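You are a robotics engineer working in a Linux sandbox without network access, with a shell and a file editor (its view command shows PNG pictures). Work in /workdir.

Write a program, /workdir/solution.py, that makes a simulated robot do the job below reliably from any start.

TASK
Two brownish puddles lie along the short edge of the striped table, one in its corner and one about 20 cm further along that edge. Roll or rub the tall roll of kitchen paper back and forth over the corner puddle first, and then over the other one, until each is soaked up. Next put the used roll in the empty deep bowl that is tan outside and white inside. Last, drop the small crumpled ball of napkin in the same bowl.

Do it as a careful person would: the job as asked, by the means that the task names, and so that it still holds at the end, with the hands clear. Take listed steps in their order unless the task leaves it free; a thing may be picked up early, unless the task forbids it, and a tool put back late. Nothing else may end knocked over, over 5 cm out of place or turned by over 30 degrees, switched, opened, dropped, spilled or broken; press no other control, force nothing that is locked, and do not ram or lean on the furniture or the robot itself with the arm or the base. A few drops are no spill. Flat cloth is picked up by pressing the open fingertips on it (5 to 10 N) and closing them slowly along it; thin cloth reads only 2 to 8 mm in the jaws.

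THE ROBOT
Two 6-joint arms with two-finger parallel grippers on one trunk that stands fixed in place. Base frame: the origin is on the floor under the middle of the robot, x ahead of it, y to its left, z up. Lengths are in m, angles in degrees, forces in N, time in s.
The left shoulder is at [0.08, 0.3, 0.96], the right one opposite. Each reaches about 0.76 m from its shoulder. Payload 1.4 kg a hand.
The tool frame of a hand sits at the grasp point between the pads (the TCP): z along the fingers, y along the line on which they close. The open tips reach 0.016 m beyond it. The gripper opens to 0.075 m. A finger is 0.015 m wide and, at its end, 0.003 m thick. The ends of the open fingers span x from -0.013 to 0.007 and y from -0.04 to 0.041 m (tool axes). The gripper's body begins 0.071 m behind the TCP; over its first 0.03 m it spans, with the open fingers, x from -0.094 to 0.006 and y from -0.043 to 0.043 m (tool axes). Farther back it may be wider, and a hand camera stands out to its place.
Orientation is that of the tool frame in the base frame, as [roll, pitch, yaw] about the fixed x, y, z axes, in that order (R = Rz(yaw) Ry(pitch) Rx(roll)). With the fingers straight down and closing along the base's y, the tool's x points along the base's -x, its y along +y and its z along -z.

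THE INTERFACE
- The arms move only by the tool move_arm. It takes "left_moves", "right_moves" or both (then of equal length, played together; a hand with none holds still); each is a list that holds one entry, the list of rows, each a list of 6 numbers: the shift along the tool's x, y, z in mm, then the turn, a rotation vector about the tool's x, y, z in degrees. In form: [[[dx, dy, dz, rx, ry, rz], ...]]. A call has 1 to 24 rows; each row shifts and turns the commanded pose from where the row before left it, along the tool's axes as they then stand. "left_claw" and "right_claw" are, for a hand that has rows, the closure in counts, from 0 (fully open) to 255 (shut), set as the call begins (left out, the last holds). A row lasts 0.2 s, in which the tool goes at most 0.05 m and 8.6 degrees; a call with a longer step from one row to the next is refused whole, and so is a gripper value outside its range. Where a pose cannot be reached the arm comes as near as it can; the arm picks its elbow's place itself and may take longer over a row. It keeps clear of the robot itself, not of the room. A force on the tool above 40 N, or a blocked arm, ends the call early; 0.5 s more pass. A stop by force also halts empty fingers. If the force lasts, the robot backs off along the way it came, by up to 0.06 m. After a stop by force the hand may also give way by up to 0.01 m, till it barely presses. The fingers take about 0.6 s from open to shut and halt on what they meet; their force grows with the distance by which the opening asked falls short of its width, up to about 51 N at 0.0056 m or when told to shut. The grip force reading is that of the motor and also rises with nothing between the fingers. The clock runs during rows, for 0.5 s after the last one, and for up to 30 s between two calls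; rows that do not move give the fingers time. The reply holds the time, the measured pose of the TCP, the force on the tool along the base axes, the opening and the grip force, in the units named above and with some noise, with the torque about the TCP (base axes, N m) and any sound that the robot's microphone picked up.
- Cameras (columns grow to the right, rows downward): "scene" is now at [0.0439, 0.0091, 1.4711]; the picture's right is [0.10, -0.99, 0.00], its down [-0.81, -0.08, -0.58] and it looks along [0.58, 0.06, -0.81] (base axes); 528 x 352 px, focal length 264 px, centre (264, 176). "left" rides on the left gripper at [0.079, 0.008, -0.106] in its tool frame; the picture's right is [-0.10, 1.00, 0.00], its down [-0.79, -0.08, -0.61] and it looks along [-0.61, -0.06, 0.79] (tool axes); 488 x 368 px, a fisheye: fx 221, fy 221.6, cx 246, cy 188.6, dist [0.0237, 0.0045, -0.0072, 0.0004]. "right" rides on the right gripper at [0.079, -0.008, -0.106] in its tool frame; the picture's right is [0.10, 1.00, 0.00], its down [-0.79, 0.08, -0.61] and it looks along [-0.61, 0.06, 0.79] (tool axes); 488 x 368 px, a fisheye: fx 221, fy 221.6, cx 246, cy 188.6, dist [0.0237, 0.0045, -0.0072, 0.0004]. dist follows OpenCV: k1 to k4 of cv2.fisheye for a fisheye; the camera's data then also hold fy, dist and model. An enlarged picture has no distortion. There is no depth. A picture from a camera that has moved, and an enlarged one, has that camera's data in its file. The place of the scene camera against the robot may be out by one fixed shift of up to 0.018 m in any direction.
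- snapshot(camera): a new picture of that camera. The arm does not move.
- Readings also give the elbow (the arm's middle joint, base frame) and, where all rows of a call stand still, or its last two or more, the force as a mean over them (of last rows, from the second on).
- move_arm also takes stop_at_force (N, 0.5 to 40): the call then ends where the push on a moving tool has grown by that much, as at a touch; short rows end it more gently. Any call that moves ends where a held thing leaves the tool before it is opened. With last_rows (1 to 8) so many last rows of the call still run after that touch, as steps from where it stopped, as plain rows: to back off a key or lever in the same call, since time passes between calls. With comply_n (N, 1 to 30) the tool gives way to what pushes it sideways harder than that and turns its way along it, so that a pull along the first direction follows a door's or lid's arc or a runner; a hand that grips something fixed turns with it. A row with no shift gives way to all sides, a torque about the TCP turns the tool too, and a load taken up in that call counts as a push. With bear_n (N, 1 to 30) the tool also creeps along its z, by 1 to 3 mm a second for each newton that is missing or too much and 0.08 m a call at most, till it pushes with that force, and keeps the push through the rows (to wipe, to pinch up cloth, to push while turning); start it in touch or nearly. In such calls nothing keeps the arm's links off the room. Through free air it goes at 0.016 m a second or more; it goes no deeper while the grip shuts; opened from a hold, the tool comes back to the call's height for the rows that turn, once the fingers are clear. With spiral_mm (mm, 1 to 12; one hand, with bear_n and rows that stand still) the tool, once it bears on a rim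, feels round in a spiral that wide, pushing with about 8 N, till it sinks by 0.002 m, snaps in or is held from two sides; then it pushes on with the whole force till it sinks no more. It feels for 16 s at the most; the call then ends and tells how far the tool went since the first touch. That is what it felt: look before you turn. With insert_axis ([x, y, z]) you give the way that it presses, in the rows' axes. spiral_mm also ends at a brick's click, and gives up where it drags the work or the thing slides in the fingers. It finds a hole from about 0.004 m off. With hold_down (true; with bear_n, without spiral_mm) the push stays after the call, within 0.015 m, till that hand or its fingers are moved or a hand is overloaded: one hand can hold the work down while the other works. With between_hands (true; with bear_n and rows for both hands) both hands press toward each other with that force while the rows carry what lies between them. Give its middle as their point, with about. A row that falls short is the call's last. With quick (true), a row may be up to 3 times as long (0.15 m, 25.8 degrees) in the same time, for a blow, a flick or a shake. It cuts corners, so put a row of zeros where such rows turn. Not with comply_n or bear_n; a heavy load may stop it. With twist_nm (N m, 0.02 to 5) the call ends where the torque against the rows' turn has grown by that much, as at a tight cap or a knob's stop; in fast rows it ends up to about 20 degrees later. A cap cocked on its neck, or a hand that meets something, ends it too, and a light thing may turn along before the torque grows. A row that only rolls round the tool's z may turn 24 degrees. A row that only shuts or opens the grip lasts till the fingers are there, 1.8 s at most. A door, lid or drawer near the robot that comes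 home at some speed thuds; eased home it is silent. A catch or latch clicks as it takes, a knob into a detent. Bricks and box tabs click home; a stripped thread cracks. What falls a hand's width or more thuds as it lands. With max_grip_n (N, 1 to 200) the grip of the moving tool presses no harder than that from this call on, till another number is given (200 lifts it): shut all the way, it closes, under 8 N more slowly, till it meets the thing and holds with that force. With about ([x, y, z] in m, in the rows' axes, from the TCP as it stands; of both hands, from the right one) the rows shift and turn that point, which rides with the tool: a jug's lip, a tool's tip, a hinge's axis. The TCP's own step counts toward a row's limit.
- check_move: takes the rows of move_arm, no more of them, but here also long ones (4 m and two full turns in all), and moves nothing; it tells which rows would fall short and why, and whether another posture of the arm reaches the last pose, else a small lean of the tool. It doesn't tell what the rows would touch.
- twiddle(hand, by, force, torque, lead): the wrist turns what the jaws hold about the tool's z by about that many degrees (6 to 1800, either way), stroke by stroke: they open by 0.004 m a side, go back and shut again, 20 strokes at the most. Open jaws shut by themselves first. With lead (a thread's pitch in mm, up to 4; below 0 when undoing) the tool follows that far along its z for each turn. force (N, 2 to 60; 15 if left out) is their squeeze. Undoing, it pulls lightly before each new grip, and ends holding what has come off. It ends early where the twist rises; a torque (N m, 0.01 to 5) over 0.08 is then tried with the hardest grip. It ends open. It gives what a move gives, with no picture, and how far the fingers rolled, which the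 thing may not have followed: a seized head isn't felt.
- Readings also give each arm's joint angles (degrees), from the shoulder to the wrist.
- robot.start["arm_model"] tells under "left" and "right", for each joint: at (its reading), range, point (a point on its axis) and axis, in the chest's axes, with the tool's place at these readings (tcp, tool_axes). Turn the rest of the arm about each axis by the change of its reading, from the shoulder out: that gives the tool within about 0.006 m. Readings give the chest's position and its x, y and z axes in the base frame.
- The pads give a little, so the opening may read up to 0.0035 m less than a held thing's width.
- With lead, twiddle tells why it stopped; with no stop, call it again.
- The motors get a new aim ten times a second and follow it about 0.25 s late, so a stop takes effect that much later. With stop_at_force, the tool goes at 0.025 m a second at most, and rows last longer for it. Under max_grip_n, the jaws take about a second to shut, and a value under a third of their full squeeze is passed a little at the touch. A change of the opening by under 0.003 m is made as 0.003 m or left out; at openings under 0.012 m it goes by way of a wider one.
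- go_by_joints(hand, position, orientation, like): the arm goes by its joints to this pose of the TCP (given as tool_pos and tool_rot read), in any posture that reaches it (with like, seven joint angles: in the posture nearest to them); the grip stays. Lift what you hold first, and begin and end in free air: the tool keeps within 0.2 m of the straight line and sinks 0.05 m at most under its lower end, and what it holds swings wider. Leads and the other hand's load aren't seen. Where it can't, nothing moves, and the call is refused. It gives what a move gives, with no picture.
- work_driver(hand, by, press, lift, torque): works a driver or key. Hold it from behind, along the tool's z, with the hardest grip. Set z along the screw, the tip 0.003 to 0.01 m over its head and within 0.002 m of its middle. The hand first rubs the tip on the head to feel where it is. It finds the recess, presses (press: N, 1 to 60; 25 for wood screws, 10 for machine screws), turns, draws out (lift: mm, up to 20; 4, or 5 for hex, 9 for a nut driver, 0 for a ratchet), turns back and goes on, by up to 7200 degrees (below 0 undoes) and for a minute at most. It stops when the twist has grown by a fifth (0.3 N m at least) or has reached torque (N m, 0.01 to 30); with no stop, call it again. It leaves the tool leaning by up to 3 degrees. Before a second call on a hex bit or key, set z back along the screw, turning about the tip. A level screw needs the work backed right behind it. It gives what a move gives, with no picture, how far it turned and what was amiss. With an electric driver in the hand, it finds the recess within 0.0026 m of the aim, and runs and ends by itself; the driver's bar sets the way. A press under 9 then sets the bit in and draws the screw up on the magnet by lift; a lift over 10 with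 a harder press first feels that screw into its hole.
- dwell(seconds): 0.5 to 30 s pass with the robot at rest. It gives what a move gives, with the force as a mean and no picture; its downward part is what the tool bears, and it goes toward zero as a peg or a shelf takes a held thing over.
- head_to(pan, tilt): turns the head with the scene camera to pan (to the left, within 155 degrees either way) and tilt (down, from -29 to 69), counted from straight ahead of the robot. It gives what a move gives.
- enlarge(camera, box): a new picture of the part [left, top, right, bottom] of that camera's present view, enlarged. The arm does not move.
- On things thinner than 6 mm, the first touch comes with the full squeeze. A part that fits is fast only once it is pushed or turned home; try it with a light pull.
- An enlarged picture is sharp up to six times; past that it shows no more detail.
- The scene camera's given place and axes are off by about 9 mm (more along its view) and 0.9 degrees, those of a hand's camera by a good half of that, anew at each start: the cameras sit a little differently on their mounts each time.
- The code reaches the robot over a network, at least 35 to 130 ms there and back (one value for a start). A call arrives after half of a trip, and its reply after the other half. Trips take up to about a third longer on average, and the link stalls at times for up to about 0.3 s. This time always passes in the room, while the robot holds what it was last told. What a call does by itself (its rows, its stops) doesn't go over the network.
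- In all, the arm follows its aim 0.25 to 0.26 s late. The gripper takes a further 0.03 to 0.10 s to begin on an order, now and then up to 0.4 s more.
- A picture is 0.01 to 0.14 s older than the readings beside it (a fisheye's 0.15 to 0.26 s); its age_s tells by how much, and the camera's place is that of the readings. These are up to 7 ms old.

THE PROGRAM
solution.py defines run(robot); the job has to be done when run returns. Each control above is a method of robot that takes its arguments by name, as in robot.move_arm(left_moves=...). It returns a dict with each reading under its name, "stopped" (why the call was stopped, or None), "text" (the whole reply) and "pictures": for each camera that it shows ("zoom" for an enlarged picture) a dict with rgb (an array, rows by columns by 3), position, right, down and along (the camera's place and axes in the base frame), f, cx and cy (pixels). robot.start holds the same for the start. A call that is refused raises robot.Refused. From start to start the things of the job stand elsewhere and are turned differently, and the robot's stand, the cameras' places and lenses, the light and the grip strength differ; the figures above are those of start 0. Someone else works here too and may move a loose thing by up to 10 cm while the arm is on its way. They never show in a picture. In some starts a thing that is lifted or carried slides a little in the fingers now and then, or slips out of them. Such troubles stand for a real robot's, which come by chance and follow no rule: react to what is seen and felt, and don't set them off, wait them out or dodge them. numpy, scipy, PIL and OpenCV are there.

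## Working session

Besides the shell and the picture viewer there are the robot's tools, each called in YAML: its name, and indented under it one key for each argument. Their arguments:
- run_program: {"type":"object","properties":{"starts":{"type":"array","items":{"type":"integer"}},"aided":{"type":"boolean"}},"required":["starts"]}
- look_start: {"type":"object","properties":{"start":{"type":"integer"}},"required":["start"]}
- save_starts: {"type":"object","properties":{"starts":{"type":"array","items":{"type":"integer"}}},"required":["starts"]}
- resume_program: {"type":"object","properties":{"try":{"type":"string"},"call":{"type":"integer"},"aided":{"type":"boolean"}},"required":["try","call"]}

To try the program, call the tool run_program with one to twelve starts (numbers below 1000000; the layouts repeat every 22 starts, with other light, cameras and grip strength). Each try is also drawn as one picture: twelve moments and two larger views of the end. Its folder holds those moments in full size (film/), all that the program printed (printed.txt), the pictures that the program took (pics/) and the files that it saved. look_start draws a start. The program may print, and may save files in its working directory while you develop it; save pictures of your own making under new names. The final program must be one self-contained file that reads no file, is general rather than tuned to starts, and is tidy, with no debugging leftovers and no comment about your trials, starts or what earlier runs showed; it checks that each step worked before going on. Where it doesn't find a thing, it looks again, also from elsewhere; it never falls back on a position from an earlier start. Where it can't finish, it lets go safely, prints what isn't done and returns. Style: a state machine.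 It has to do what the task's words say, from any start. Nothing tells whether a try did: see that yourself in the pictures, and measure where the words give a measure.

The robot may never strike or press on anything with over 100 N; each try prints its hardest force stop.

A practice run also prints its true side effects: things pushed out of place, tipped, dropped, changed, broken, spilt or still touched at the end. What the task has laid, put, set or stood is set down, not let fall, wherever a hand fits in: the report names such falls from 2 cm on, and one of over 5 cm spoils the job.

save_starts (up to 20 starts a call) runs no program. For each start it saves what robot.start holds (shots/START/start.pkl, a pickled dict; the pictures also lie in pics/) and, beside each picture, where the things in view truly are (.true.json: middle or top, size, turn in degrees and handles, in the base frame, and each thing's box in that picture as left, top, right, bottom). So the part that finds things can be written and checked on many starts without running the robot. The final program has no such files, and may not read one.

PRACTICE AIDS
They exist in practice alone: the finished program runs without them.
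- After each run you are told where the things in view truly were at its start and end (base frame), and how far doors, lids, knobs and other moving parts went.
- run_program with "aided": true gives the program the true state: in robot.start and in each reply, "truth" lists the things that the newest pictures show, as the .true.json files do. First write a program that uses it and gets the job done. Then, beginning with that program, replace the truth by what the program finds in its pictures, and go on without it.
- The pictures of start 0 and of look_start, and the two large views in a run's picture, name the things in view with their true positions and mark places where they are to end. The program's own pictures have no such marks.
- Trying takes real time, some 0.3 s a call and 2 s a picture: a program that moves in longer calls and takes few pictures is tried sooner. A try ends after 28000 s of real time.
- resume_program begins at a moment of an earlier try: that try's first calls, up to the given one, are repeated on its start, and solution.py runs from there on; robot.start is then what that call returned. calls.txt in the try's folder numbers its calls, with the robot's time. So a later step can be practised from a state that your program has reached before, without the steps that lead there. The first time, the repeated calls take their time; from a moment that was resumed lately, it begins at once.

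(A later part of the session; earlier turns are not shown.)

```bash
cd /workdir && cat src/core.py src/arm.py
```

```text
"""Soaks up two puddles with a roll of kitchen paper, then puts the roll and a crumpled napkin in a bowl.

The left arm does the work, led by the state machine in Job. It takes the roll by its upper end and rubs its foot
over each puddle till the scene camera shows the place dry. A napkin that lies out of the fingers' reach is drawn
nearer with the roll before that is set down in the bowl. Lengths are in metres and angles in degrees.
"""
from collections import Counter
from copy import copy
from enum import Enum
from itertools import product

import cv2
import numpy as np
from scipy.ndimage import gaussian_filter1d, maximum_filter1d, median_filter
from scipy.optimize import least_squares
from scipy.spatial.transform import Rotation

UP = np.array([0.0, 0.0, 1.0])
STAR = np.vstack([np.eye(3), -np.eye(3)])
TABLE_Z = 0.85
ROLL_RADIUS, ROLL_LENGTH, CORE_RADIUS = 0.0335, 0.198, 0.016
FLAP_OUT, FLAP_WIDTH, FLAP_LENGTH = 0.0345, 0.056, 0.152
FLAP_REACH = float(np.hypot(FLAP_OUT, FLAP_WIDTH))
BOWL_RADIUS, BOWL_LIP_RADIUS, BOWL_FOOT_RADIUS, BOWL_HEIGHT = 0.099, 0.102, 0.068, 0.13
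NAPKIN_RADIUS = 0.022
HALF_ROLL, RIM_Z = ROLL_LENGTH / 2, TABLE_Z + BOWL_HEIGHT


# ---- Geometry and cameras ----

def unit(v):
    v = np.asarray(v, float)
    return v / np.linalg.norm(v, axis=-1, keepdims=True)


def flat(point):
    return np.array([point[0], point[1], 0.0])


def turn(rotvec_deg):
    return Rotation.from_rotvec(np.asarray(rotvec_deg, float), degrees=True).as_matrix()


def turn_of(matrix):
    return Rotation.from_matrix(matrix).as_rotvec(degrees=True)


def tool_frame(yaw, pitch, roll=0.0):
    """Tool axes for fingers that head along yaw and point pitch degrees below level."""
    level = np.array([[0.0, 0.0, 1.0], [0.0, 1.0, 0.0], [-1.0, 0.0, 0.0]])
    return turn([0, 0, yaw]) @ turn([0, pitch, 0]) @ level @ turn([0, 0, roll])


def wrap(degrees):
    return (degrees + 180) % 360 - 180


def level_way(yaw):
    return np.array([np.cos(np.radians(yaw)), np.sin(np.radians(yaw)), 0.0])


def grid(*axes):
    return np.stack(np.meshgrid(*axes, indexing="ij"), -1).reshape(-1, len(axes))


def ring(radii, count, z=0.0):
    """Points on level circles about the z axis."""
    angles = np.arange(count) * 2 * np.pi / count
    return np.array([[r * np.cos(a), r * np.sin(a), z] for r in radii for a in angles])


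def across(axes):
    """Two unit vectors square to each of the given ones."""
    first = unit(np.cross(axes, [0.13, 0.99, 0.05]))
    return first, np.cross(axes, first)


def dot(a, b):
    return np.einsum("...i,...i->...", a, b)


def ramp(value, start, end):
    """0 at start, 1 at end, and no less or more beyond them."""
    return np.clip((value - start) / (end - start), 0, 1).astype(np.float32)


def saturate(value, knee):
    return value / (value + knee)


class Roll:
    """The roll's middle, its axis, and the way to its flap's edge: a zero vector while that isn't known.

    The flap is the loose last sheet. A held roll's axis points to the held end."""

    CIRCLE = ring([1.0], 12)[:, :2]

    def __init__(self, centre, axis, flap=(0, 0, 0)):
        self.centre, self.axis, self.flap = centre, axis, np.array(flap) - axis * (axis @ flap)

    def carried_to(self, position, axes):
        return Roll(position + axes @ self.centre, axes @ self.axis, axes @ self.flap)

    def seen_from(self, position, axes):
        return self.carried_to(-position @ axes, axes.T)

    def along(self, reach, count):
        return self.centre + np.outer(np.linspace(-reach, reach, count), self.axis)

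    @property
    def end(self):
        return self.centre + HALF_ROLL * self.axis

    @property
    def flap_edge(self):
        return self.along(FLAP_LENGTH / 2, 7) + FLAP_REACH * self.flap

    @property
    def lowest(self):
        """The height of its lowest point above the table."""
        rim = self.centre[2] - abs(self.axis[2]) * HALF_ROLL - np.hypot(*self.axis[:2]) * ROLL_RADIUS
        return min(rim, self.flap_edge[:, 2].min()) - TABLE_Z

    def flap_bearing(self, axes):
        """By how many degrees the flap points to the left of the fingers of a hand with these axes."""
        return np.degrees(np.arctan2(self.flap @ axes[:, 1], self.flap @ np.cross(axes[:, 1], self.axis)))

    def points(self, margin=0.005):
        """Points that enclose it."""
        circle = (ROLL_RADIUS + margin) * self.CIRCLE @ np.array(across(self.axis))
        return np.vstack([(self.along(HALF_ROLL + margin, 9)[:, None] + circle).reshape(-1, 3), self.flap_edge])

    def distance(self, points):
        """How far points lie from it."""
        def from_rod(centre, radius, half):
            along = (points - centre) @ self.axis
            aside = np.linalg.norm(points - centre - along[..., None] * self.axis, axis=-1) - radius
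            beyond = np.abs(along) - half
            return np.hypot(np.maximum(aside, 0), np.maximum(beyond, 0)) + np.minimum(np.maximum(aside, beyond), 0)

        return np.minimum(from_rod(self.centre, ROLL_RADIUS, HALF_ROLL),
                          from_rod(self.centre + (FLAP_REACH - 0.012) * self.flap, 0.012, FLAP_LENGTH / 2))


class View:
    """One picture with its camera's geometry."""

    def __init__(self, picture):
        self.rgb = np.asarray(picture["rgb"], np.float32)
        self.origin = np.array(picture["position"], float)
        self.axes = np.column_stack([picture["right"], picture["down"], picture["along"]])
        self.focal = np.array([picture["f"], picture.get("fy", picture["f"])], float)
        self.centre = np.array([picture["cx"], picture["cy"]], float) - 0.5
        self.dist = picture["dist"] if picture.get("model") == "fisheye" else None
        self.smooth = cv2.GaussianBlur(self.rgb, (0, 0), 0.8)

    def carried_to(self, position, axes):
        """This view, given in a frame, when that frame stands at a pose."""
        view = copy(self)
        view.origin, view.axes = position + axes @ self.origin, axes @ self.axes
        return view

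    def seen_from(self, position, axes):
        """This view in the frame that stands at a pose."""
        return self.carried_to(-position @ axes, axes.T)

    def _bend(self, angle):
        a2 = angle * angle
        k = self.dist
        return 1 + a2 * (k[0] + a2 * (k[1] + a2 * (k[2] + a2 * k[3])))

    def project(self, points):
        local = (np.asarray(points) - self.origin) @ self.axes
        if self.dist is None:
            scale = 1 / np.maximum(local[..., 2], 1e-3)
        else:
            radius = np.maximum(np.hypot(local[..., 0], local[..., 1]), 1e-9)
            angle = np.arctan2(radius, local[..., 2])
            scale = angle * self._bend(np.minimum(angle, 1.6)) / radius
        return self.centre + self.focal * local[..., :2] * scale[..., None]

    def rays(self, pixels):
        plane = (np.asarray(pixels, float) - self.centre) / self.focal
        if self.dist is None:
            local = np.concatenate([plane, np.ones_like(plane[..., :1])], -1)
        else:
            radius = np.maximum(np.linalg.norm(plane, axis=-1, keepdims=True), 1e-9)
            angle = radius
            for _ in range(6):
                angle = radius / self._bend(angle)
            local = np.concatenate([plane / radius * np.sin(angle), np.cos(angle)], -1)
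        return unit(local @ self.axes.T)

    def on_level(self, pixels, z):
        rays = self.rays(pixels)
        return self.origin + rays * ((z - self.origin[2]) / rays[..., 2:])

    def shows(self, pixels, margin=2):
        height, width = self.rgb.shape[:2]
        inside = ((pixels >= margin) & (pixels <= np.array([width, height]) - 1 - margin)).all(-1)
        if self.dist is not None:
            inside &= np.linalg.norm(pixels - self.centre, axis=-1) < 0.49 * width
        return inside

    def colours(self, pixels, image=None):
        """The values of the picture, or of an image of its size, at these pixels."""
        image = self.smooth if image is None else image
        listed = np.asarray(pixels, np.float32).reshape(-1, 2)
        count = len(listed)
        padded = np.zeros((-(-count // 1024) * 1024, 2), np.float32)
        padded[:count] = listed
        found = cv2.remap(image, padded.reshape(-1, 1024, 2), None, cv2.INTER_LINEAR,
                          borderMode=cv2.BORDER_REPLICATE)
        return found.reshape((-1,) + image.shape[2:])[:count].reshape(np.shape(pixels)[:-1] + image.shape[2:])

    def at_height(self, point, z):
        """The place at this height on the line of sight to a point."""
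        return self.origin + (point - self.origin) * (z - self.origin[2]) / (point[2] - self.origin[2])

    def outline(self, points, outward):
        """Pixels of outline points, and unit pixel steps that lead out of the thing there."""
        pixels = self.project(points)
        return pixels, unit(self.project(points + 1e-3 * outward) - pixels)


def finger_outline():
    """Points on the open fingers' edges as the hand camera sees them, with tangents (tool frame)."""
    edges = (([[-7.4, 37.5, 13], [-24.4, 37.5, -10], [-40, 37.5, -35]], 8, 1),
             ([[7.8, 39.3, 12], [7.8, 44, -14.9], [7.8, 56.9, -46]], 8, -1),
             ([[5.1, 38.3, 16], [5.1, 39.2, 16]], 2, -1))
    points, tangents = [], []
    for side in (-1, 1):
        for corners, count, sense in edges:
            corners = np.array(corners) * [1, side, 1] / 1000
            for a, b in zip(corners[:-1], corners[1:]):
                points += [a + (b - a) * (i + 0.5) / count for i in range(count)]
                tangents += [unit(b - a) * side * sense] * count
    return np.array(points), np.array(tangents)


def camera_shift(view):
    """How far a hand camera sits from its given place, from a view of the open fingers (both in the tool frame)."""
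    points, tangents = finger_outline()
    along = unit(view.project(points + 1e-3 * tangents) - view.project(points))
    out, light = np.column_stack([-along[:, 1], along[:, 0]]), view.smooth.max(2) + 10

    def score(shifts, reach):
        pixels = view.project(points - shifts[:, None])
        return np.tanh(3 * np.log(view.colours(pixels + reach * out, light)
                                  / view.colours(pixels - reach * out, light))).mean(1)

    shifts = grid(np.arange(-15, 16, 1.5), np.arange(-10, 11, 1.0), np.arange(-18, 19, 1.5)) / 1000
    shifts = shifts[np.argmax(score(shifts, 2.0))] + grid(*[np.arange(-2, 2.1, 0.25)] * 3) / 1000
    scores = score(shifts, 0.6)
    return shifts[scores >= np.quantile(scores, 0.995)].mean(0)


# ---- The arm ----

# Balls that cover the hand: middle in the tool frame, and radius.
HAND_BALLS = np.array([[83, 0, -112, 23], [42, 0, -125, 18], [-44, 0, -105, 52], [-44, 0, -166, 45],
                       [-8, 44, -45, 16], [-8, -44, -45, 16], [-45, 38, -52, 20], [-45, -38, -52, 20],
                       [-2, 39, 8, 9], [-2, -39, 8, 9], [-5, 41, -15, 12], [-5, -41, -15, 12]]) / 1000


class Blocked(Exception):
    """A move ended early."""


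class Lost(Exception):
    """What the hand held has left it."""


def swing_about(position, axes, point, rotvec):
    rotation = turn(rotvec)
    return point + rotation @ (position - point), rotation @ axes


class Arm:
    """One arm. Its poses are the read ones put right by the wrist joints' offsets."""

    def __init__(self, robot, side):
        self.robot, self.side = robot, side
        model = robot.start["arm_model"][side]
        points = np.array(model["point"]) + robot.start["chest position"]
        tcp = np.array(model["tcp"]) + robot.start["chest position"]
        axes = Rotation.from_matrix(np.array(model["tool_axes"]).T).as_matrix()
        wrist = points[6] + axes[:, 2] * (axes[:, 2] @ (points[5] - points[6]))
        self.base = np.r_[points[0, :2], points[1, 2]]
        self.shoulder_offset = np.linalg.norm(points[1] - self.base)
        self.links = np.linalg.norm(points[3] - points[1]), np.linalg.norm(points[4] - points[3])
        self.roll_limit = model["range"][6][1]
        self.pitch_limit = (model["range"][4][1] - model["at"][4]
                            + np.degrees(np.arccos(unit(points[4] - points[3]) @ unit(wrist - points[4]))))
        self.to_wrist = axes.T @ (wrist - tcp)
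        self.wrist_link = np.linalg.norm(wrist - points[4])
        self.home = tcp, axes
        self.camera_shift = np.zeros(3)
        self.least_gap = -1.0  # fingers that come closer than this have lost what they held
        self.bend, self.twist, self.offset = 0.0, 0.0, np.zeros(3)
        self.read(robot.start)
        self.command = self.reading
        self.camera = View(robot.start["pictures"][side]).seen_from(*self.reading)

    def joints_of(self, position, axes):
        """The wrist's middle, the point where the hand pitches, and the axis of that pitch."""
        wrist = position + axes @ self.to_wrist
        normal = unit(np.cross(UP, wrist - self.base))
        return wrist, wrist - self.wrist_link * unit(axes[:, 2] - normal * (normal @ axes[:, 2])), normal

    def bent(self, position, axes, bend, twist):
        """A pose after the wrist has pitched by bend and rolled by twist."""
        wrist, pitch_point, normal = self.joints_of(position, axes)
        return swing_about(*swing_about(position, axes, wrist, twist * axes[:, 2]), pitch_point, bend * normal)

    def calibrate(self, bend, twist):
        self.bend, self.twist = bend, twist
        self.offset = self.home[0] - self.bent(*self.home, bend, twist)[0]
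        self.position, self.axes = self.to_true(*self.reading)

    def to_true(self, position, axes):
        position, axes = self.bent(position, axes, self.bend, self.twist)
        return position + self.offset, axes

    def to_read(self, position, axes):
        return self.bent(position - self.offset, axes, -self.bend, -self.twist)

    @property
    def aim(self):
        return self.to_true(*self.command)

    def read(self, reply):
        self.reply = reply
        self.reading = (np.array(reply[self.side + "_tool_pos"]),
                        Rotation.from_euler("xyz", reply[self.side + "_tool_rot"], degrees=True).as_matrix())
        self.position, self.axes = self.to_true(*self.reading)
        self.gap = reply[self.side + "_finger_gap"]

    def heading(self, point):
        way = np.asarray(point)[:2] - (self.base + self.offset)[:2]
        return float(np.degrees(np.arctan2(way[1], way[0])))

    def margins(self, position, axes):
        """How much farther the arm stretches from this pose, and the degrees left to pitch and to turn the wrist."""
        _, pitch_point, normal = self.joints_of(position - self.offset, axes)
        outward, (upper, lower) = np.array([normal[1], -normal[0], 0.0]), self.links
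        way = pitch_point - self.base - self.shoulder_offset * outward
        stretch = np.linalg.norm(way)
        inner = np.arccos(np.clip((stretch ** 2 + lower ** 2 - upper ** 2) / (2 * stretch * lower), -1, 1))
        forearm = np.arctan2(way @ outward, way[2]) + inner
        pitch = wrap(np.degrees(np.arctan2(axes[:, 2] @ outward, axes[2, 2]) - forearm))
        sway = np.degrees(np.arcsin(np.clip(normal @ axes[:, 2], -1, 1)))
        roll = np.degrees(np.arctan2(normal @ axes[:, 0], normal @ axes[:, 1]))
        return (upper + lower - 0.011 - stretch, self.pitch_limit - 4 - pitch,
                min(pitch + 70, 77 - abs(sway), self.roll_limit - 4 - abs(roll), 500 * (stretch - 0.11)))

    def spare(self, position, axes):
        """How far this pose lies inside the arm's reach, with the elbow usefully bent; below 0: outside."""
        stretch, *degrees = self.margins(position, axes)
        return min(stretch, 0.003 * min(degrees))

    def within_reach(self, position, axes):
        """The pose, drawn in or with the fingers raised as far as the arm needs."""
        for _ in range(60):
            stretch, pitch, _ = self.margins(position, axes)
            heading = self.heading(position)
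            if pitch < 0:
                axes = turn(level_way(heading - 90)) @ axes
            elif stretch < 0.003:
                position = position - 0.004 * level_way(heading)
            else:
                break
        return position, axes

    def hull(self, position, axes):
        """Balls that cover the hand and the wrist: middles and radii."""
        pitch_point = self.joints_of(position - self.offset, axes)[1] + self.offset
        return np.vstack([position + HAND_BALLS[:, :3] @ axes.T, pitch_point]), np.r_[HAND_BALLS[:, 3], 0.045]

    def solids(self):
        """The hand and the forearm as clouds of points, to tell what they hide."""
        middles, radii = self.hull(self.position, self.axes)
        balls = middles[:, None] + 1.15 * radii[:, None, None] * STAR
        elbow = balls[-1] - middles[-1] + self.reply[self.side + "_elbow"]
        return [balls[:3].reshape(-1, 3), balls[2:].reshape(-1, 3), np.vstack([balls[-1], elbow])]

    def follow(self, poses, step=0.035, angle=7.0, claw=None, **options):
        """Commands the tool through poses on straight lines."""
        stations, (position, axes) = [self.command], self.aim
        for goal, goal_axes in poses:
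            way, swing = np.asarray(goal) - position, turn_of(axes.T @ goal_axes)
            count = max(1, int(np.ceil(max(np.linalg.norm(way) / step, np.linalg.norm(swing) / angle))))
            stations += [self.to_read(position + way * k / count, axes @ turn(swing * k / count))
                         for k in range(1, count + 1)]
            position, axes = np.asarray(goal), goal_axes
        rows = [np.r_[1000 * a.T @ (q - p), turn_of(a.T @ b)].tolist()
                for (p, a), (q, b) in zip(stations[:-1], stations[1:])]
        if claw is not None:
            options[self.side + "_claw"] = int(claw)
        for first in range(0, len(rows), 24):
            options[self.side + "_moves"] = [rows[first:first + 24]]
            sabotage(self, options, step)  # DEBUG
            self.read(self.robot.move_arm(**options))
            watch(self)  # DEBUG
            ended = self.reply["stopped"] or "out of reach" in self.reply["text"]
            self.command = self.reading if ended else stations[min(first + 24, len(rows))]
            if self.gap < self.least_gap:
                raise Lost
            if ended:
                raise Blocked(self.reply["stopped"] or "out of reach")

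    def resume(self):
        """After a move that ended early, makes the commanded pose known again."""
        position, axes = self.reading
        self.read(self.robot.go_by_joints(hand=self.side, position=position.tolist(),
                                          orientation=list(self.reply[self.side + "_tool_rot"]),
                                          like=self.reply[self.side + "_joint angles"]))
        self.command = position, axes

    def move(self, position, axes=None, **options):
        self.follow([(position, self.aim[1] if axes is None else axes)], **options)

    def shift(self, way, **options):
        self.move(self.aim[0] + way, **options)

    def glide(self, position, axes):
        """Moves slowly to a pose, aiming beside it by as much as the tool now trails its command."""
        aim, aim_axes = self.aim
        self.move(position + flat(aim - self.position), aim_axes @ self.axes.T @ axes, step=0.01, angle=3)

    def trim(self, target, tolerance=0.001):
        """Brings the fingers onto a target, across their length, by the wrist's light joints alone."""
        for _ in range(4):
            miss = (target - self.position) @ self.axes
            if np.hypot(*miss[:2]) < tolerance:
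                break
            position, axes = self.aim
            wrist, pitch_point, normal = self.joints_of(position - self.offset, axes)
            wrist, pitch_point = wrist + self.offset, pitch_point + self.offset
            sway = unit(np.cross(axes[:, 2], normal))
            effects = np.column_stack([np.cross(sway, position - wrist), np.cross(normal, position - pitch_point)])
            angles = np.clip(np.degrees(np.linalg.solve((axes.T @ effects)[:2], miss[:2])), -4, 4)
            self.move(*swing_about(*swing_about(position, axes, wrist, angles[0] * sway),
                                   pitch_point, angles[1] * normal))

    def settle(self, position, axes):
        """Moves to a pose and makes up for the joints' friction and sag."""
        self.move(position, axes, step=0.012)
        along = (position - self.position) @ self.axes[:, 2]
        if abs(along) > 0.003:
            self.shift(along * self.axes[:, 2])
        self.trim(position, 0.002)

    def grip(self, claw, **options):
        self.follow([self.aim] * 4, claw=claw, **options)

    def find_camera(self):
        """Finds where the hand's camera truly sits, from its picture of the open fingers."""
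        self.camera_shift = camera_shift(self.camera)
        self.camera.origin += self.camera_shift

    def view_of(self, picture):
        """A picture that the hand's camera has just taken, placed where that camera truly is."""
        view = View(picture).seen_from(*self.reading)
        view.origin += self.camera_shift
        return view.carried_to(self.position, self.axes)

    def look(self):
        self.follow([self.aim])
        return self.view_of(self.robot.snapshot(camera=self.side)["pictures"][self.side])
```

```bash
cd /workdir && cat src/job.py
```

```text
# ---- The job ----

WORK_LOW, WORK_HIGH = np.array([0.32, -0.4]), np.array([0.92, 0.44])
BALL_LOW, BALL_HIGH = np.array([-0.075, -0.375]), np.array([0.35, 0.04])  # counted from the corner puddle
HEAD_POSES = ((8, 48), (0, 54), (16, 42))


def block(low, high, top):
    return grid([low[0], high[0]], [low[1], high[1]], [TABLE_Z, TABLE_Z + top])


def about(point, reach, top=0.0):
    return block(point[:2] - reach, point[:2] + reach, top)


def box_about(view, points):
    """The part of a picture, of the picture's own shape, that holds these points."""
    size = np.array(view.rgb.shape[1::-1], float)
    pixels = np.clip(view.project(points), 0, size)
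    part = size * np.clip((np.ptp(pixels, axis=0) / size).max(), 1 / 6, 1)
    corner = np.clip((pixels.min(0) + pixels.max(0) - part) / 2, 0, size - part)
    return [int(round(value)) for value in (*corner, *(corner + part))]


def in_sight(view, centres, solids):
    """At which of these places a view would show the whole ball."""
    return mean_at(view, 1 - covered(view, solids), centres, 1.2 * NAPKIN_RADIUS * STAR) > 0.95


def tracks_over(spots):
    """A few short tracks that together pass over these spots."""
    tracks = []
    while len(spots) > 8 and len(tracks) < 5:
        sample = spots[::1 + len(spots) // 300]
        crowds = np.linalg.norm(sample[:, None] - spots, axis=-1) < 0.022
        crowd = crowds[np.argmax(crowds.sum(1))]
        tracks.append((spots[crowd].mean(0), 0.024))
        spots = spots[~crowd]
    return tracks


class Eyes:
    """Enlarged pictures of places on the table."""

    def __init__(self, robot, arm):
        self.robot, self.arm = robot, arm
        self.turns, self.whole = 0, None
        self.correction = np.zeros(3), np.eye(3)

    def turn_head(self):
        pan, tilt = HEAD_POSES[self.turns % len(HEAD_POSES)]
        self.turns += 1
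        self.robot.head_to(pan=pan, tilt=tilt)
        self.whole = View(self.robot.snapshot(camera="scene")["pictures"]["scene"])

    def scene(self, points):
        box = box_about(self.whole.carried_to(*self.correction), points)
        return View(self.robot.enlarge(camera="scene", box=box)["pictures"]["zoom"]).carried_to(*self.correction)

    def align(self, seen, true, depth_errors):
        """Puts the scene camera's place and axes right, from where it showed some points and where they are."""
        origin = self.whole.carried_to(*self.correction).origin
        sight = unit(seen - origin)
        frames = np.stack([*across(sight), sight], -1)
        errors = np.array([[0.003, 0.003, error] for error in depth_errors])

        def misses(x):
            off = origin + x[:3] + (seen - origin) @ turn(x[3:]).T - true
            return np.r_[(np.einsum("ni,nij->nj", off, frames) / errors).ravel(), x[:3] / 0.012, x[3:] / 0.8]

        x = least_squares(misses, np.zeros(6)).x
        print('  shift', x[:3] * 1000, x[3:], misses(x)[:6].round(1), 'cal', round(self.arm.bend, 1), round(self.arm.twist, 1))  # DEBUG
        position, axes = self.correction
        self.correction = origin + x[:3] + turn(x[3:]) @ (position - origin), turn(x[3:]) @ axes

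    def hand(self, whole, points):
        reply = self.robot.enlarge(camera=self.arm.side, box=box_about(whole, points))
        return self.arm.view_of(reply["pictures"]["zoom"])


class State(Enum):
    """The job's states; each is handled by the method of its name."""

    START = "start"
    SURVEY = "survey"
    CALIBRATE = "calibrate_cameras"
    TAKE_ROLL = "take_roll"
    LAY_ROLL = "lay_roll"
    REGRIP = "regrip"
    RUB = "rub_puddle"
    CHECK_PUDDLE = "check_puddle"
    RAKE = "rake_napkin"
    STOW_ROLL = "stow_roll"
    FETCH_ROLL = "fetch_roll"
    TAKE_NAPKIN = "take_napkin"
    DROP_NAPKIN = "drop_napkin"
    DONE = "done"


MOST_VISITS = {State.SURVEY: 36, State.TAKE_ROLL: 24, State.REGRIP: 16, State.RUB: 20, State.CHECK_PUDDLE: 14,
               State.RAKE: 20, State.STOW_ROLL: 10, State.FETCH_ROLL: 2, State.TAKE_NAPKIN: 12}
MOST_TROUBLES = 8
STRAY_SPOTS = (0, 12, 50, 250, 250)  # wet square millimetres that count as dry, pass by pass
SIDE_ON = -40  # the hand's turn at which the scene camera sees the held roll from the side


class Job(Handling):
    """The state machine."""

    def __init__(self, robot):
        super().__init__(robot)
        self.eyes = Eyes(robot, self.arm)
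        self.mishaps = Blocked, Lost, ValueError, robot.Refused  # a ValueError: a fit or plan had no solution
        self.visits, self.troubles, self.calibrated = Counter(), 0, False
        self.rubbed, self.dry = 0, [False, False]
        self.passes, self.tracks = 0, []  # of the puddle in hand: checked passes, and where it is still wet
        self.stow_tries = self.pinch_tries = 0
        self.misses = []  # places where the ball seemed to lie and did not
        self.bowl_before = None  # the bowl's place and a picture of it, from before the ball is taken
        self.napkin_near = self.roll_stowed = self.napkin_dropped = False

    def run(self):
        state = State.START
        while state is not State.DONE:
            self.visits[state] += 1
            if self.visits[state] > MOST_VISITS.get(state, 7):
                break
            print(state.name, round(self.arm.reply['time_s']))  # DEBUG
            try:
                state = getattr(self, state.value)()
            except self.mishaps as trouble:
                print('TROUBLE', repr(trouble), self.arm.position, self.arm.reply['text'][:150].replace('\n', ' '))  # DEBUG
                state = self.recover(trouble)
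        self.finish()

    def next_step(self):
        """The state that takes up the first thing not yet done."""
        if self.roll_stowed:
            return State.DONE if self.napkin_dropped else State.TAKE_NAPKIN
        if not self.hold:
            return State.SURVEY
        if not self.firm:
            return State.REGRIP
        if self.rubbed < 2:
            return State.RUB
        return State.STOW_ROLL if self.napkin_near else State.RAKE

    def recover(self, trouble):
        """Frees the hand upward after a move that ended early or a thing that slipped away."""
        try:
            self.arm.resume()
            if isinstance(trouble, Lost) or not self.hold:
                self.open_hand()
            self.rise(np.clip(TABLE_Z + 0.3 - self.arm.position[2], 0, 0.08))
        except self.mishaps:
            print('TROUBLE again')  # DEBUG
            self.hold = self.hold if self.arm.gap > self.arm.least_gap else None
        self.troubles += 1
        return self.next_step() if self.troubles < MOST_TROUBLES else State.DONE

    def finish(self):
        """Sets down what is still held, draws the hand clear and tells what isn't done."""
        try:
            if self.hold:
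                self.regrip()
            self.open_hand()
            self.travel(*PARKED)
        except self.mishaps:
            print("The hand could not be drawn clear.")
        steps = {"the corner puddle is not soaked up": self.dry[0],
                 "the second puddle is not soaked up": self.dry[1],
                 "the roll is not in the bowl": self.roll_stowed,
                 "the napkin is not in the bowl": self.napkin_dropped}
        for step, done in steps.items():
            if not done:
                print("Not done:", step)

    def solids(self):
        """The bowl and the roll, to tell what they hide."""
        roll = self.held if self.hold else self.roll
        return [bowl_solid(self.bowl)] + ([roll.points()] if roll else [])

    def see_roll(self, guess):
        """The roll that stands or lies near a guess, as the scene camera sees it closely, or None."""
        view, standing = self.eyes.scene(guess.points(0.032)), guess.axis[2] == 1
        roll, fit = fit_roll(view, guess, guess.centre, 0.015, 0.7 if standing else 6)
        self.roll_sighting = view, roll
        centre = view.at_height(roll.centre, TABLE_Z + (HALF_ROLL if standing else ROLL_RADIUS))
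        print('  see roll', centre, roll.axis, round(fit, 2), 'err', terr(self, 'kitchen roll', centre)); keep('roll', view, self, guess, guess.centre, 0.015, 0.7 if standing else 6)  # DEBUG
        if not standing:
            return Roll(centre, unit(flat(roll.axis))) if fit > 0.3 else None
        return Roll(centre, UP, find_flap([self.roll_sighting])) if fit > 0.2 else None

    def see_hold(self):
        """Sees from the side whether the roll has swung in the fingers, and then how deep it sits."""
        arm, held = self.arm, self.held
        view = self.eyes.scene(held.points(0.04))
        roll, fit = fit_roll(view, held, arm.position, 0.005, 8)
        axis = unit(np.cross(np.cross(roll.axis, roll.centre - view.origin), arm.axes[:, 1])) @ arm.axes
        swing = np.degrees(np.arcsin(np.cross(self.hold.axis, axis * np.sign(axis @ self.hold.axis))[1]))
        print('  see hold', round(swing, 1), round(fit, 2)); keep('side', view, self, held, arm.position, 0.005, 8)  # DEBUG
        if fit > 0.15 and abs(swing) > 6.5:
            self.hold = self.hold.carried_to(np.zeros(3), turn([0, swing, 0]))
        return self.check_hold()

    def see_bowl(self):
        """Finds the bowl anew, past the hand and what it holds; returns how far it has moved, or None."""
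        view = self.eyes.scene(about(self.bowl, 0.21, BOWL_HEIGHT))
        solids = self.arm.solids() + self.solids()[1:]
        foot, fit = find_bowl(view, self.bowl[:2] - 0.13, self.bowl[:2] + 0.13, solids)
        bowl = fit_rim(view, foot, solids)[0] - BOWL_HEIGHT * UP
        print('  see bowl', bowl, round(fit, 2), 'err', terr(self, 'enamel bowl', bowl)); keep('bowl', view, self)  # DEBUG
        if fit < 0.55:
            return None
        moved, self.bowl = np.linalg.norm(bowl - self.bowl), bowl
        return moved

    def see_roll_in_bowl(self):
        view = self.eyes.scene(about(self.bowl, 0.14, ROLL_LENGTH))
        roll, fit = find_roll_in_bowl(view, self.bowl)
        self.roll_sighting = view, roll
        print('  roll in bowl', roll.centre, roll.axis, round(fit, 2), 'err', terr(self, 'kitchen roll', roll.centre)); keep('stowed', view, self)  # DEBUG
        return roll if fit > 1.0 else None

    def see_roll_on_table(self, view):
        """The roll that stands, or else lies, on the table, or None."""
        guess, fit = find_standing_roll(view, WORK_LOW, WORK_HIGH)
        print('  standing', guess.centre, round(fit, 2))  # DEBUG
        roll = self.see_roll(guess) if fit > 0.7 else None
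        if roll or self.puddles is None:
            return roll
        view = self.eyes.scene(block(*self.clear_part(), 0.07))
        guess, fit = find_lying_roll(view, *self.clear_part(), [bowl_solid(self.bowl)])
        print('  lying', guess.centre, guess.axis, round(fit, 2), 'err', terr(self, 'kitchen roll', guess.centre)); keep('lying', view, self)  # DEBUG
        return self.see_roll(guess) if fit > 0.6 else None

    def clear_part(self):
        return self.puddles[0][:2] + CLEAR_LOW + 0.015, self.puddles[0][:2] + CLEAR_HIGH - 0.015

    def napkin_places(self, step):
        """Where the ball may lie: on the clear part of the table, but not where a close look has missed it."""
        corner = self.puddles[0][:2]
        centres = places(corner + BALL_LOW, corner + BALL_HIGH, step, [TABLE_Z + 0.02])
        for place, reach in [(self.bowl, BOWL_FOOT_RADIUS + NAPKIN_RADIUS)] + [(miss, 0.03) for miss in self.misses]:
            centres = centres[np.linalg.norm((centres - place)[:, :2], axis=1) > reach]
        return centres

    def spot_napkin(self, view, enlarge, solids):
        """The ball's place, first picked in a wide view and then borne out in an enlarged one, or None."""
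        centres = self.napkin_places(0.005)
        centres = centres[view.shows(view.project(centres), 6)]
        for _ in range(2):
            if len(centres) < 100:
                break
            guess, fit = find_napkin(view, centres, solids)
            print('  napkin?', guess, round(fit, 2), 'err', terr(self, 'crumpled napkin', guess)); keep('nap', view, self, solids, centres)  # DEBUG
            if fit < 0.3:
                break
            close = enlarge(about(guess, 0.1))
            ball, fit = find_napkin(close, guess + grid(*[np.arange(-0.03, 0.031, 0.002)] * 2, [0]), solids)
            print('  napkin!', ball, round(fit, 2), 'err', terr(self, 'crumpled napkin', ball)); keep('napz', close, self, solids, guess)  # DEBUG
            if fit > 0.55:
                return ball
            centres = centres[np.linalg.norm(centres - guess, axis=1) > 0.04]
        return None

    def napkin_by_hand(self):
        view = self.arm.look()
        return self.spot_napkin(view, lambda points: self.eyes.hand(view, points), self.solids())

    def stand_aside(self):
        """Takes the arm out of the scene camera's way, a held roll staying over the table."""
        self.travel(*(self.upright_over(self.puddles[0], 0.05, SIDE_ON) if self.hold else PARKED))

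    def plan_lookout(self, centres, weights):
        """The hand's pose from which its camera best shows these weighted places, and which of them it shows."""
        arm, plans = self.arm, []
        spots = places(*self.clear_part(), 0.05, [TABLE_Z + 0.26])
        for spot, (aside, pitch) in product(spots, grid([-40, -20, 0, 20, 40], [44, 58])):
            axes = tool_frame(arm.heading(spot) + aside, pitch)
            if arm.spare(spot, axes) < 0.005 or self.clearance(spot, axes) < 0.04:
                continue
            view = arm.camera.carried_to(spot, axes)
            roll = self.hold.carried_to(spot, axes) if self.hold else self.roll
            shown = in_sight(view, centres, [bowl_solid(self.bowl), roll.points(0.015),
                                             spot + finger_outline()[0] @ axes.T])
            plans.append((weights @ (shown / np.linalg.norm(centres - view.origin, axis=1) ** 2), (spot, axes), shown))
        return best_of(plans)

    def locate_napkin(self, lookouts=3):
        """Looks for the ball with the scene camera, then with the hand's from some lookouts; True if it is found."""
        last, self.napkin = self.napkin, None
        self.see_bowl()
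        view, solids = self.eyes.scene(block(*self.clear_part(), 0.05)), self.solids() + self.arm.solids()
        self.napkin = self.spot_napkin(view, self.eyes.scene, solids)
        centres = self.napkin_places(0.02)
        weights = np.where(in_sight(view, centres, self.solids()), 1.0, 30.0)
        if last is not None:
            weights[np.linalg.norm(centres - last, axis=1) < 0.04] += 100
        for _ in range(lookouts):
            if self.napkin is not None:
                break
            pose, shown = self.plan_lookout(centres, weights)
            print('  lookout', pose[0], pose[1][:, 2], shown.sum(), (weights > 1).sum(), (shown & (weights > 1)).sum())  # DEBUG
            self.travel(*pose)
            self.napkin = self.napkin_by_hand()
            weights[shown] *= 0.02
        return self.napkin is not None

    def start(self):
        arm = self.arm
        arm.find_camera()
        self.eyes.turn_head()
        arm.move(flat(arm.position) + UP * (TABLE_Z + 0.19), tool_frame(0, 55))
        return State.SURVEY

    def survey(self):
        """From a parked arm, finds the bowl, the roll, the puddles and, if it shows, the napkin."""
        self.travel(*PARKED, step=0.035)
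        view = self.eyes.scene(block(WORK_LOW, WORK_HIGH, ROLL_LENGTH))
        bowl, fit = find_bowl(view, WORK_LOW, WORK_HIGH)
        print('  bowl', bowl, round(fit, 2), 'err', terr(self, 'enamel bowl', fit_rim(view, bowl)[0], True)); keep('survey', view, self)  # DEBUG
        if fit < 0.55:
            return self.look_again()
        self.bowl = fit_rim(view, bowl)[0] - BOWL_HEIGHT * UP
        last = self.roll
        roll = self.see_roll_in_bowl() if last and self.in_bowl(last) else None
        roll = roll or self.see_roll_on_table(view) or self.see_roll_in_bowl()
        if roll is None:
            return self.look_again()
        self.roll_stowed = self.in_bowl(roll) and self.rubbed == 2 and self.napkin_near
        unmoved = last and np.linalg.norm(last.centre - roll.centre) < (0.06 if self.roll_stowed else 0.025)
        self.roll = Roll(roll.centre, roll.axis, last.flap) if unmoved and last.flap.any() else roll
        if self.puddles is None:
            puddles, fit = find_puddles(view, WORK_LOW - 0.06, WORK_HIGH, self.solids())
            print('  puddles', puddles, round(fit, 2), 'rel', [((p - ttrue(self, 'enamel bowl'))[:2] * 1000).round() for p in puddles])  # DEBUG
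            if fit < 0.4:
                return self.look_again()
            self.puddles = puddles
        if not self.calibrated:
            return State.CALIBRATE
        if self.roll_stowed:
            return self.next_step()
        ball = self.spot_napkin(view, self.eyes.scene, self.solids())
        self.napkin = self.napkin if ball is None else ball
        return State.TAKE_ROLL

    def look_again(self):
        self.eyes.turn_head()
        return State.SURVEY

    def rim_in_scene(self):
        view = self.eyes.scene(about(self.bowl, 0.14, BOWL_HEIGHT))
        return fit_rim(view, self.bowl, depth=0.015)[0]

    def calibrate_cameras(self):
        """Finds the offsets of the wrist and the scene camera, from what both cameras see of bowl and puddle."""
        corner, before = self.puddles[0], self.rim_in_scene()
        view = self.eyes.scene(about(corner, 0.11))
        in_scene, _ = wet_spots(view, corner, self.solids())
        keep('spud', view, self, corner)  # DEBUG
        rim = self.calibrate_wrist()
        if rim is None:
            return State.SURVEY
        print('  study bowl', rim, 'err', terr(self, 'enamel bowl', rim), 'cal', round(self.arm.bend, 1), round(self.arm.twist, 1))  # DEBUG
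        corner = corner + flat(rim) - flat(self.bowl)
        view = self.look_from_above(corner, 0.05, 0.24, 60)
        by_hand, _ = wet_spots(view, corner, ())
        keep('hpud', view, self, corner)  # DEBUG
        print('  puddle', len(in_scene), len(by_hand), 'rel', ((by_hand.mean(0) - ttrue(self, 'enamel bowl'))[:2] * 1000).round())  # DEBUG
        self.travel(*PARKED, step=0.035)
        after = self.rim_in_scene()
        if min(len(in_scene), len(by_hand)) > 1500 and np.linalg.norm(after - before) < 0.012:
            seen = np.array([(before + after) / 2, in_scene.mean(0)])
            self.eyes.align(seen, np.array([rim, by_hand.mean(0)]), [0.005, 0.03])
            self.calibrated, self.puddles = True, None
        return State.SURVEY

    def take_roll(self):
        roll, plan = self.roll, self.plan_grip()
        if plan is None:
            return self.look_again()
        if not self.grasp_roll(*plan):
            return State.SURVEY
        if self.in_bowl(roll):
            self.draw_out_of_bowl()
        else:
            self.lift_roll(0.05)
        if abs(self.hold_pitch) > 42:
            return State.LAY_ROLL
        return self.next_step() if roll.axis[2] == 1 else State.REGRIP

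    def lay_roll(self):
        """Lays a fallen roll, which could only be taken the wrong way round, where it can be taken rightly."""
        self.travel(*self.plan_laying(), step=0.015)
        self.sink(0.08)
        self.let_roll_go()
        return State.SURVEY

    def free_place(self):
        """A dry place well inside the table where the roll can stand and be taken again at its best pitch."""
        corner, plans = self.puddles[0], []
        for place in corner + grid(np.arange(0.06, 0.17, 0.01), np.arange(-0.16, -0.02, 0.01), [0]):
            pose = place + UP * (ROLL_LENGTH + 0.03), tool_frame(self.arm.heading(place), GRIP_PITCH)
            room = [min(np.linalg.norm(place - puddle) for puddle in self.puddles) - 0.085, self.arm.spare(*pose),
                    np.linalg.norm(place - self.bowl) - 0.18, corner[1] - place[1] - 0.03]
            if self.napkin is not None:
                room.append(np.linalg.norm(flat(place - self.napkin)) - 0.08)
            plans.append((min(room), place))
        return best_of(plans)[0]

    def regrip(self):
        """Stands the roll on the table within easy reach, to take it anew."""
        place = self.free_place()
        self.travel(*self.upright_over(place, 0.05, SIDE_ON))
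        self.see_hold()
        aside = self.plan_turn(place)
        print('  turn', aside, round(self.hold.flap_bearing(np.eye(3))))  # DEBUG
        self.travel(*self.upright_over(place, 0.05, aside))
        if not self.touch_down(place, aside):
            return State.REGRIP
        self.let_roll_go()
        return State.SURVEY

    def rub_puddle(self):
        puddle = self.puddles[self.rubbed]
        ahead = level_way(self.arm.heading(puddle))
        whole = [(puddle - 0.026 * ahead, 0.024), (puddle + 0.006 * ahead, 0.034), (puddle + 0.038 * ahead, 0.028)]
        return State.CHECK_PUDDLE if self.rub(self.tracks or whole) else self.next_step()

    def check_puddle(self):
        """Looks at the rubbed place, with the roll held where neither it nor the arm hides that."""
        puddle = self.puddles[self.rubbed]
        self.see_bowl()
        for place in (self.puddles[1 - self.rubbed], self.puddles[0] + [0.15, 0.02, 0]):
            self.travel(*self.upright_over(self.off_bowl(place), 0.06))
            view = self.eyes.scene(about(puddle, 0.11))
            spots, seen = wet_spots(view, puddle, self.solids() + self.arm.solids())
            print('  wet', len(spots), round(seen, 2), [((t[0]-puddle)[:2]*1000).round() for t in tracks_over(spots)]); keep('wet', view, self, puddle)  # DEBUG
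            if seen > 0.9:
                break
        self.passes, self.tracks = self.passes + 1, tracks_over(spots)
        self.dry[self.rubbed] = len(spots) <= STRAY_SPOTS[self.passes - 1]
        if self.dry[self.rubbed] or self.passes == len(STRAY_SPOTS):
            self.rubbed, self.passes, self.tracks = self.rubbed + 1, 0, []
        return self.next_step()

    def rake_napkin(self):
        """While the roll is at hand, draws the ball to where the fingers can take it."""
        self.stand_aside()
        if not self.see_hold():
            return State.REGRIP
        plan = self.locate_napkin() and self.plan_pinch(self.napkin)[0] < 0.008 and self.plan_rake()
        if plan:
            self.rake(*plan)
        self.napkin_near = not plan
        return self.next_step()

    def stow_roll(self):
        """Sets the roll down in the bowl."""
        self.travel(*self.stow_pose(0.17))
        moved = self.see_bowl()
        if moved is None:
            self.stand_aside()
            self.see_bowl()
        if moved is None or moved > 0.015 or not self.check_hold():
            return self.next_step()
        self.stow_tries += 1
        if not self.lower_into_bowl(0.022 if self.stow_tries == 1 else 0.045):
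            return State.REGRIP
        self.let_roll_go()
        return State.SURVEY

    def fetch_roll(self):
        """Goes back for the roll, to rake a ball that has come to lie out of reach."""
        self.napkin_near = self.roll_stowed = False
        self.stow_tries = self.pinch_tries = 0
        return State.SURVEY

    def take_napkin(self):
        self.stand_aside()
        self.bowl_before = self.bowl, self.eyes.scene(about(self.bowl, 0.12, BOWL_HEIGHT))
        if not self.locate_napkin():
            self.misses = []
            self.eyes.turn_head()
            return State.TAKE_NAPKIN
        for _ in range(3):
            margin, point, axes = self.plan_pinch(self.napkin)
            print('  pinch', round(margin, 3), point, axes[:, 2])  # DEBUG
            if margin < (-0.012 if self.pinch_tries < 2 else 0):
                return State.FETCH_ROLL
            self.travel(point + 0.085 * UP, axes)
            ball = self.napkin_by_hand()
            if ball is None:
                self.misses.append(self.napkin)
                return State.TAKE_NAPKIN
            moved, self.napkin = np.linalg.norm(ball - self.napkin), ball
            if moved < 0.025:
                break
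        self.pinch_tries += 1
        return State.DROP_NAPKIN if self.pinch_napkin() else State.TAKE_NAPKIN

    def drop_napkin(self):
        """Lets the ball fall into the bowl beside the roll, and makes sure that it lies there."""
        for _ in range(3):
            pose = self.drop_pose()
            self.travel(*pose)
            self.arm.trim(pose[0], 0.003)
            if (self.see_bowl() or 0) < 0.02:
                break
        print('  drop', self.arm.position - self.bowl); tr(self.arm, 'crumpled napkin')  # DEBUG
        self.open_hand()
        self.rise(0.04)
        self.travel(*PARKED)
        bowl, before = self.bowl_before
        after = self.eyes.scene(about(bowl, 0.12, BOWL_HEIGHT))
        print('  changed', change_in_bowl(before, after, bowl), 'nap at', ttrue(self, 'crumpled napkin', True) - self.bowl); keep('before', before, self); keep('after', after, self)  # DEBUG
        shows = np.linalg.norm(bowl - self.bowl) < 0.015 and change_in_bowl(before, after, bowl) > 0.5
        self.napkin_dropped = shows or not self.locate_napkin(1)
        return self.next_step()


def run(robot):
    Job(robot).run()
```

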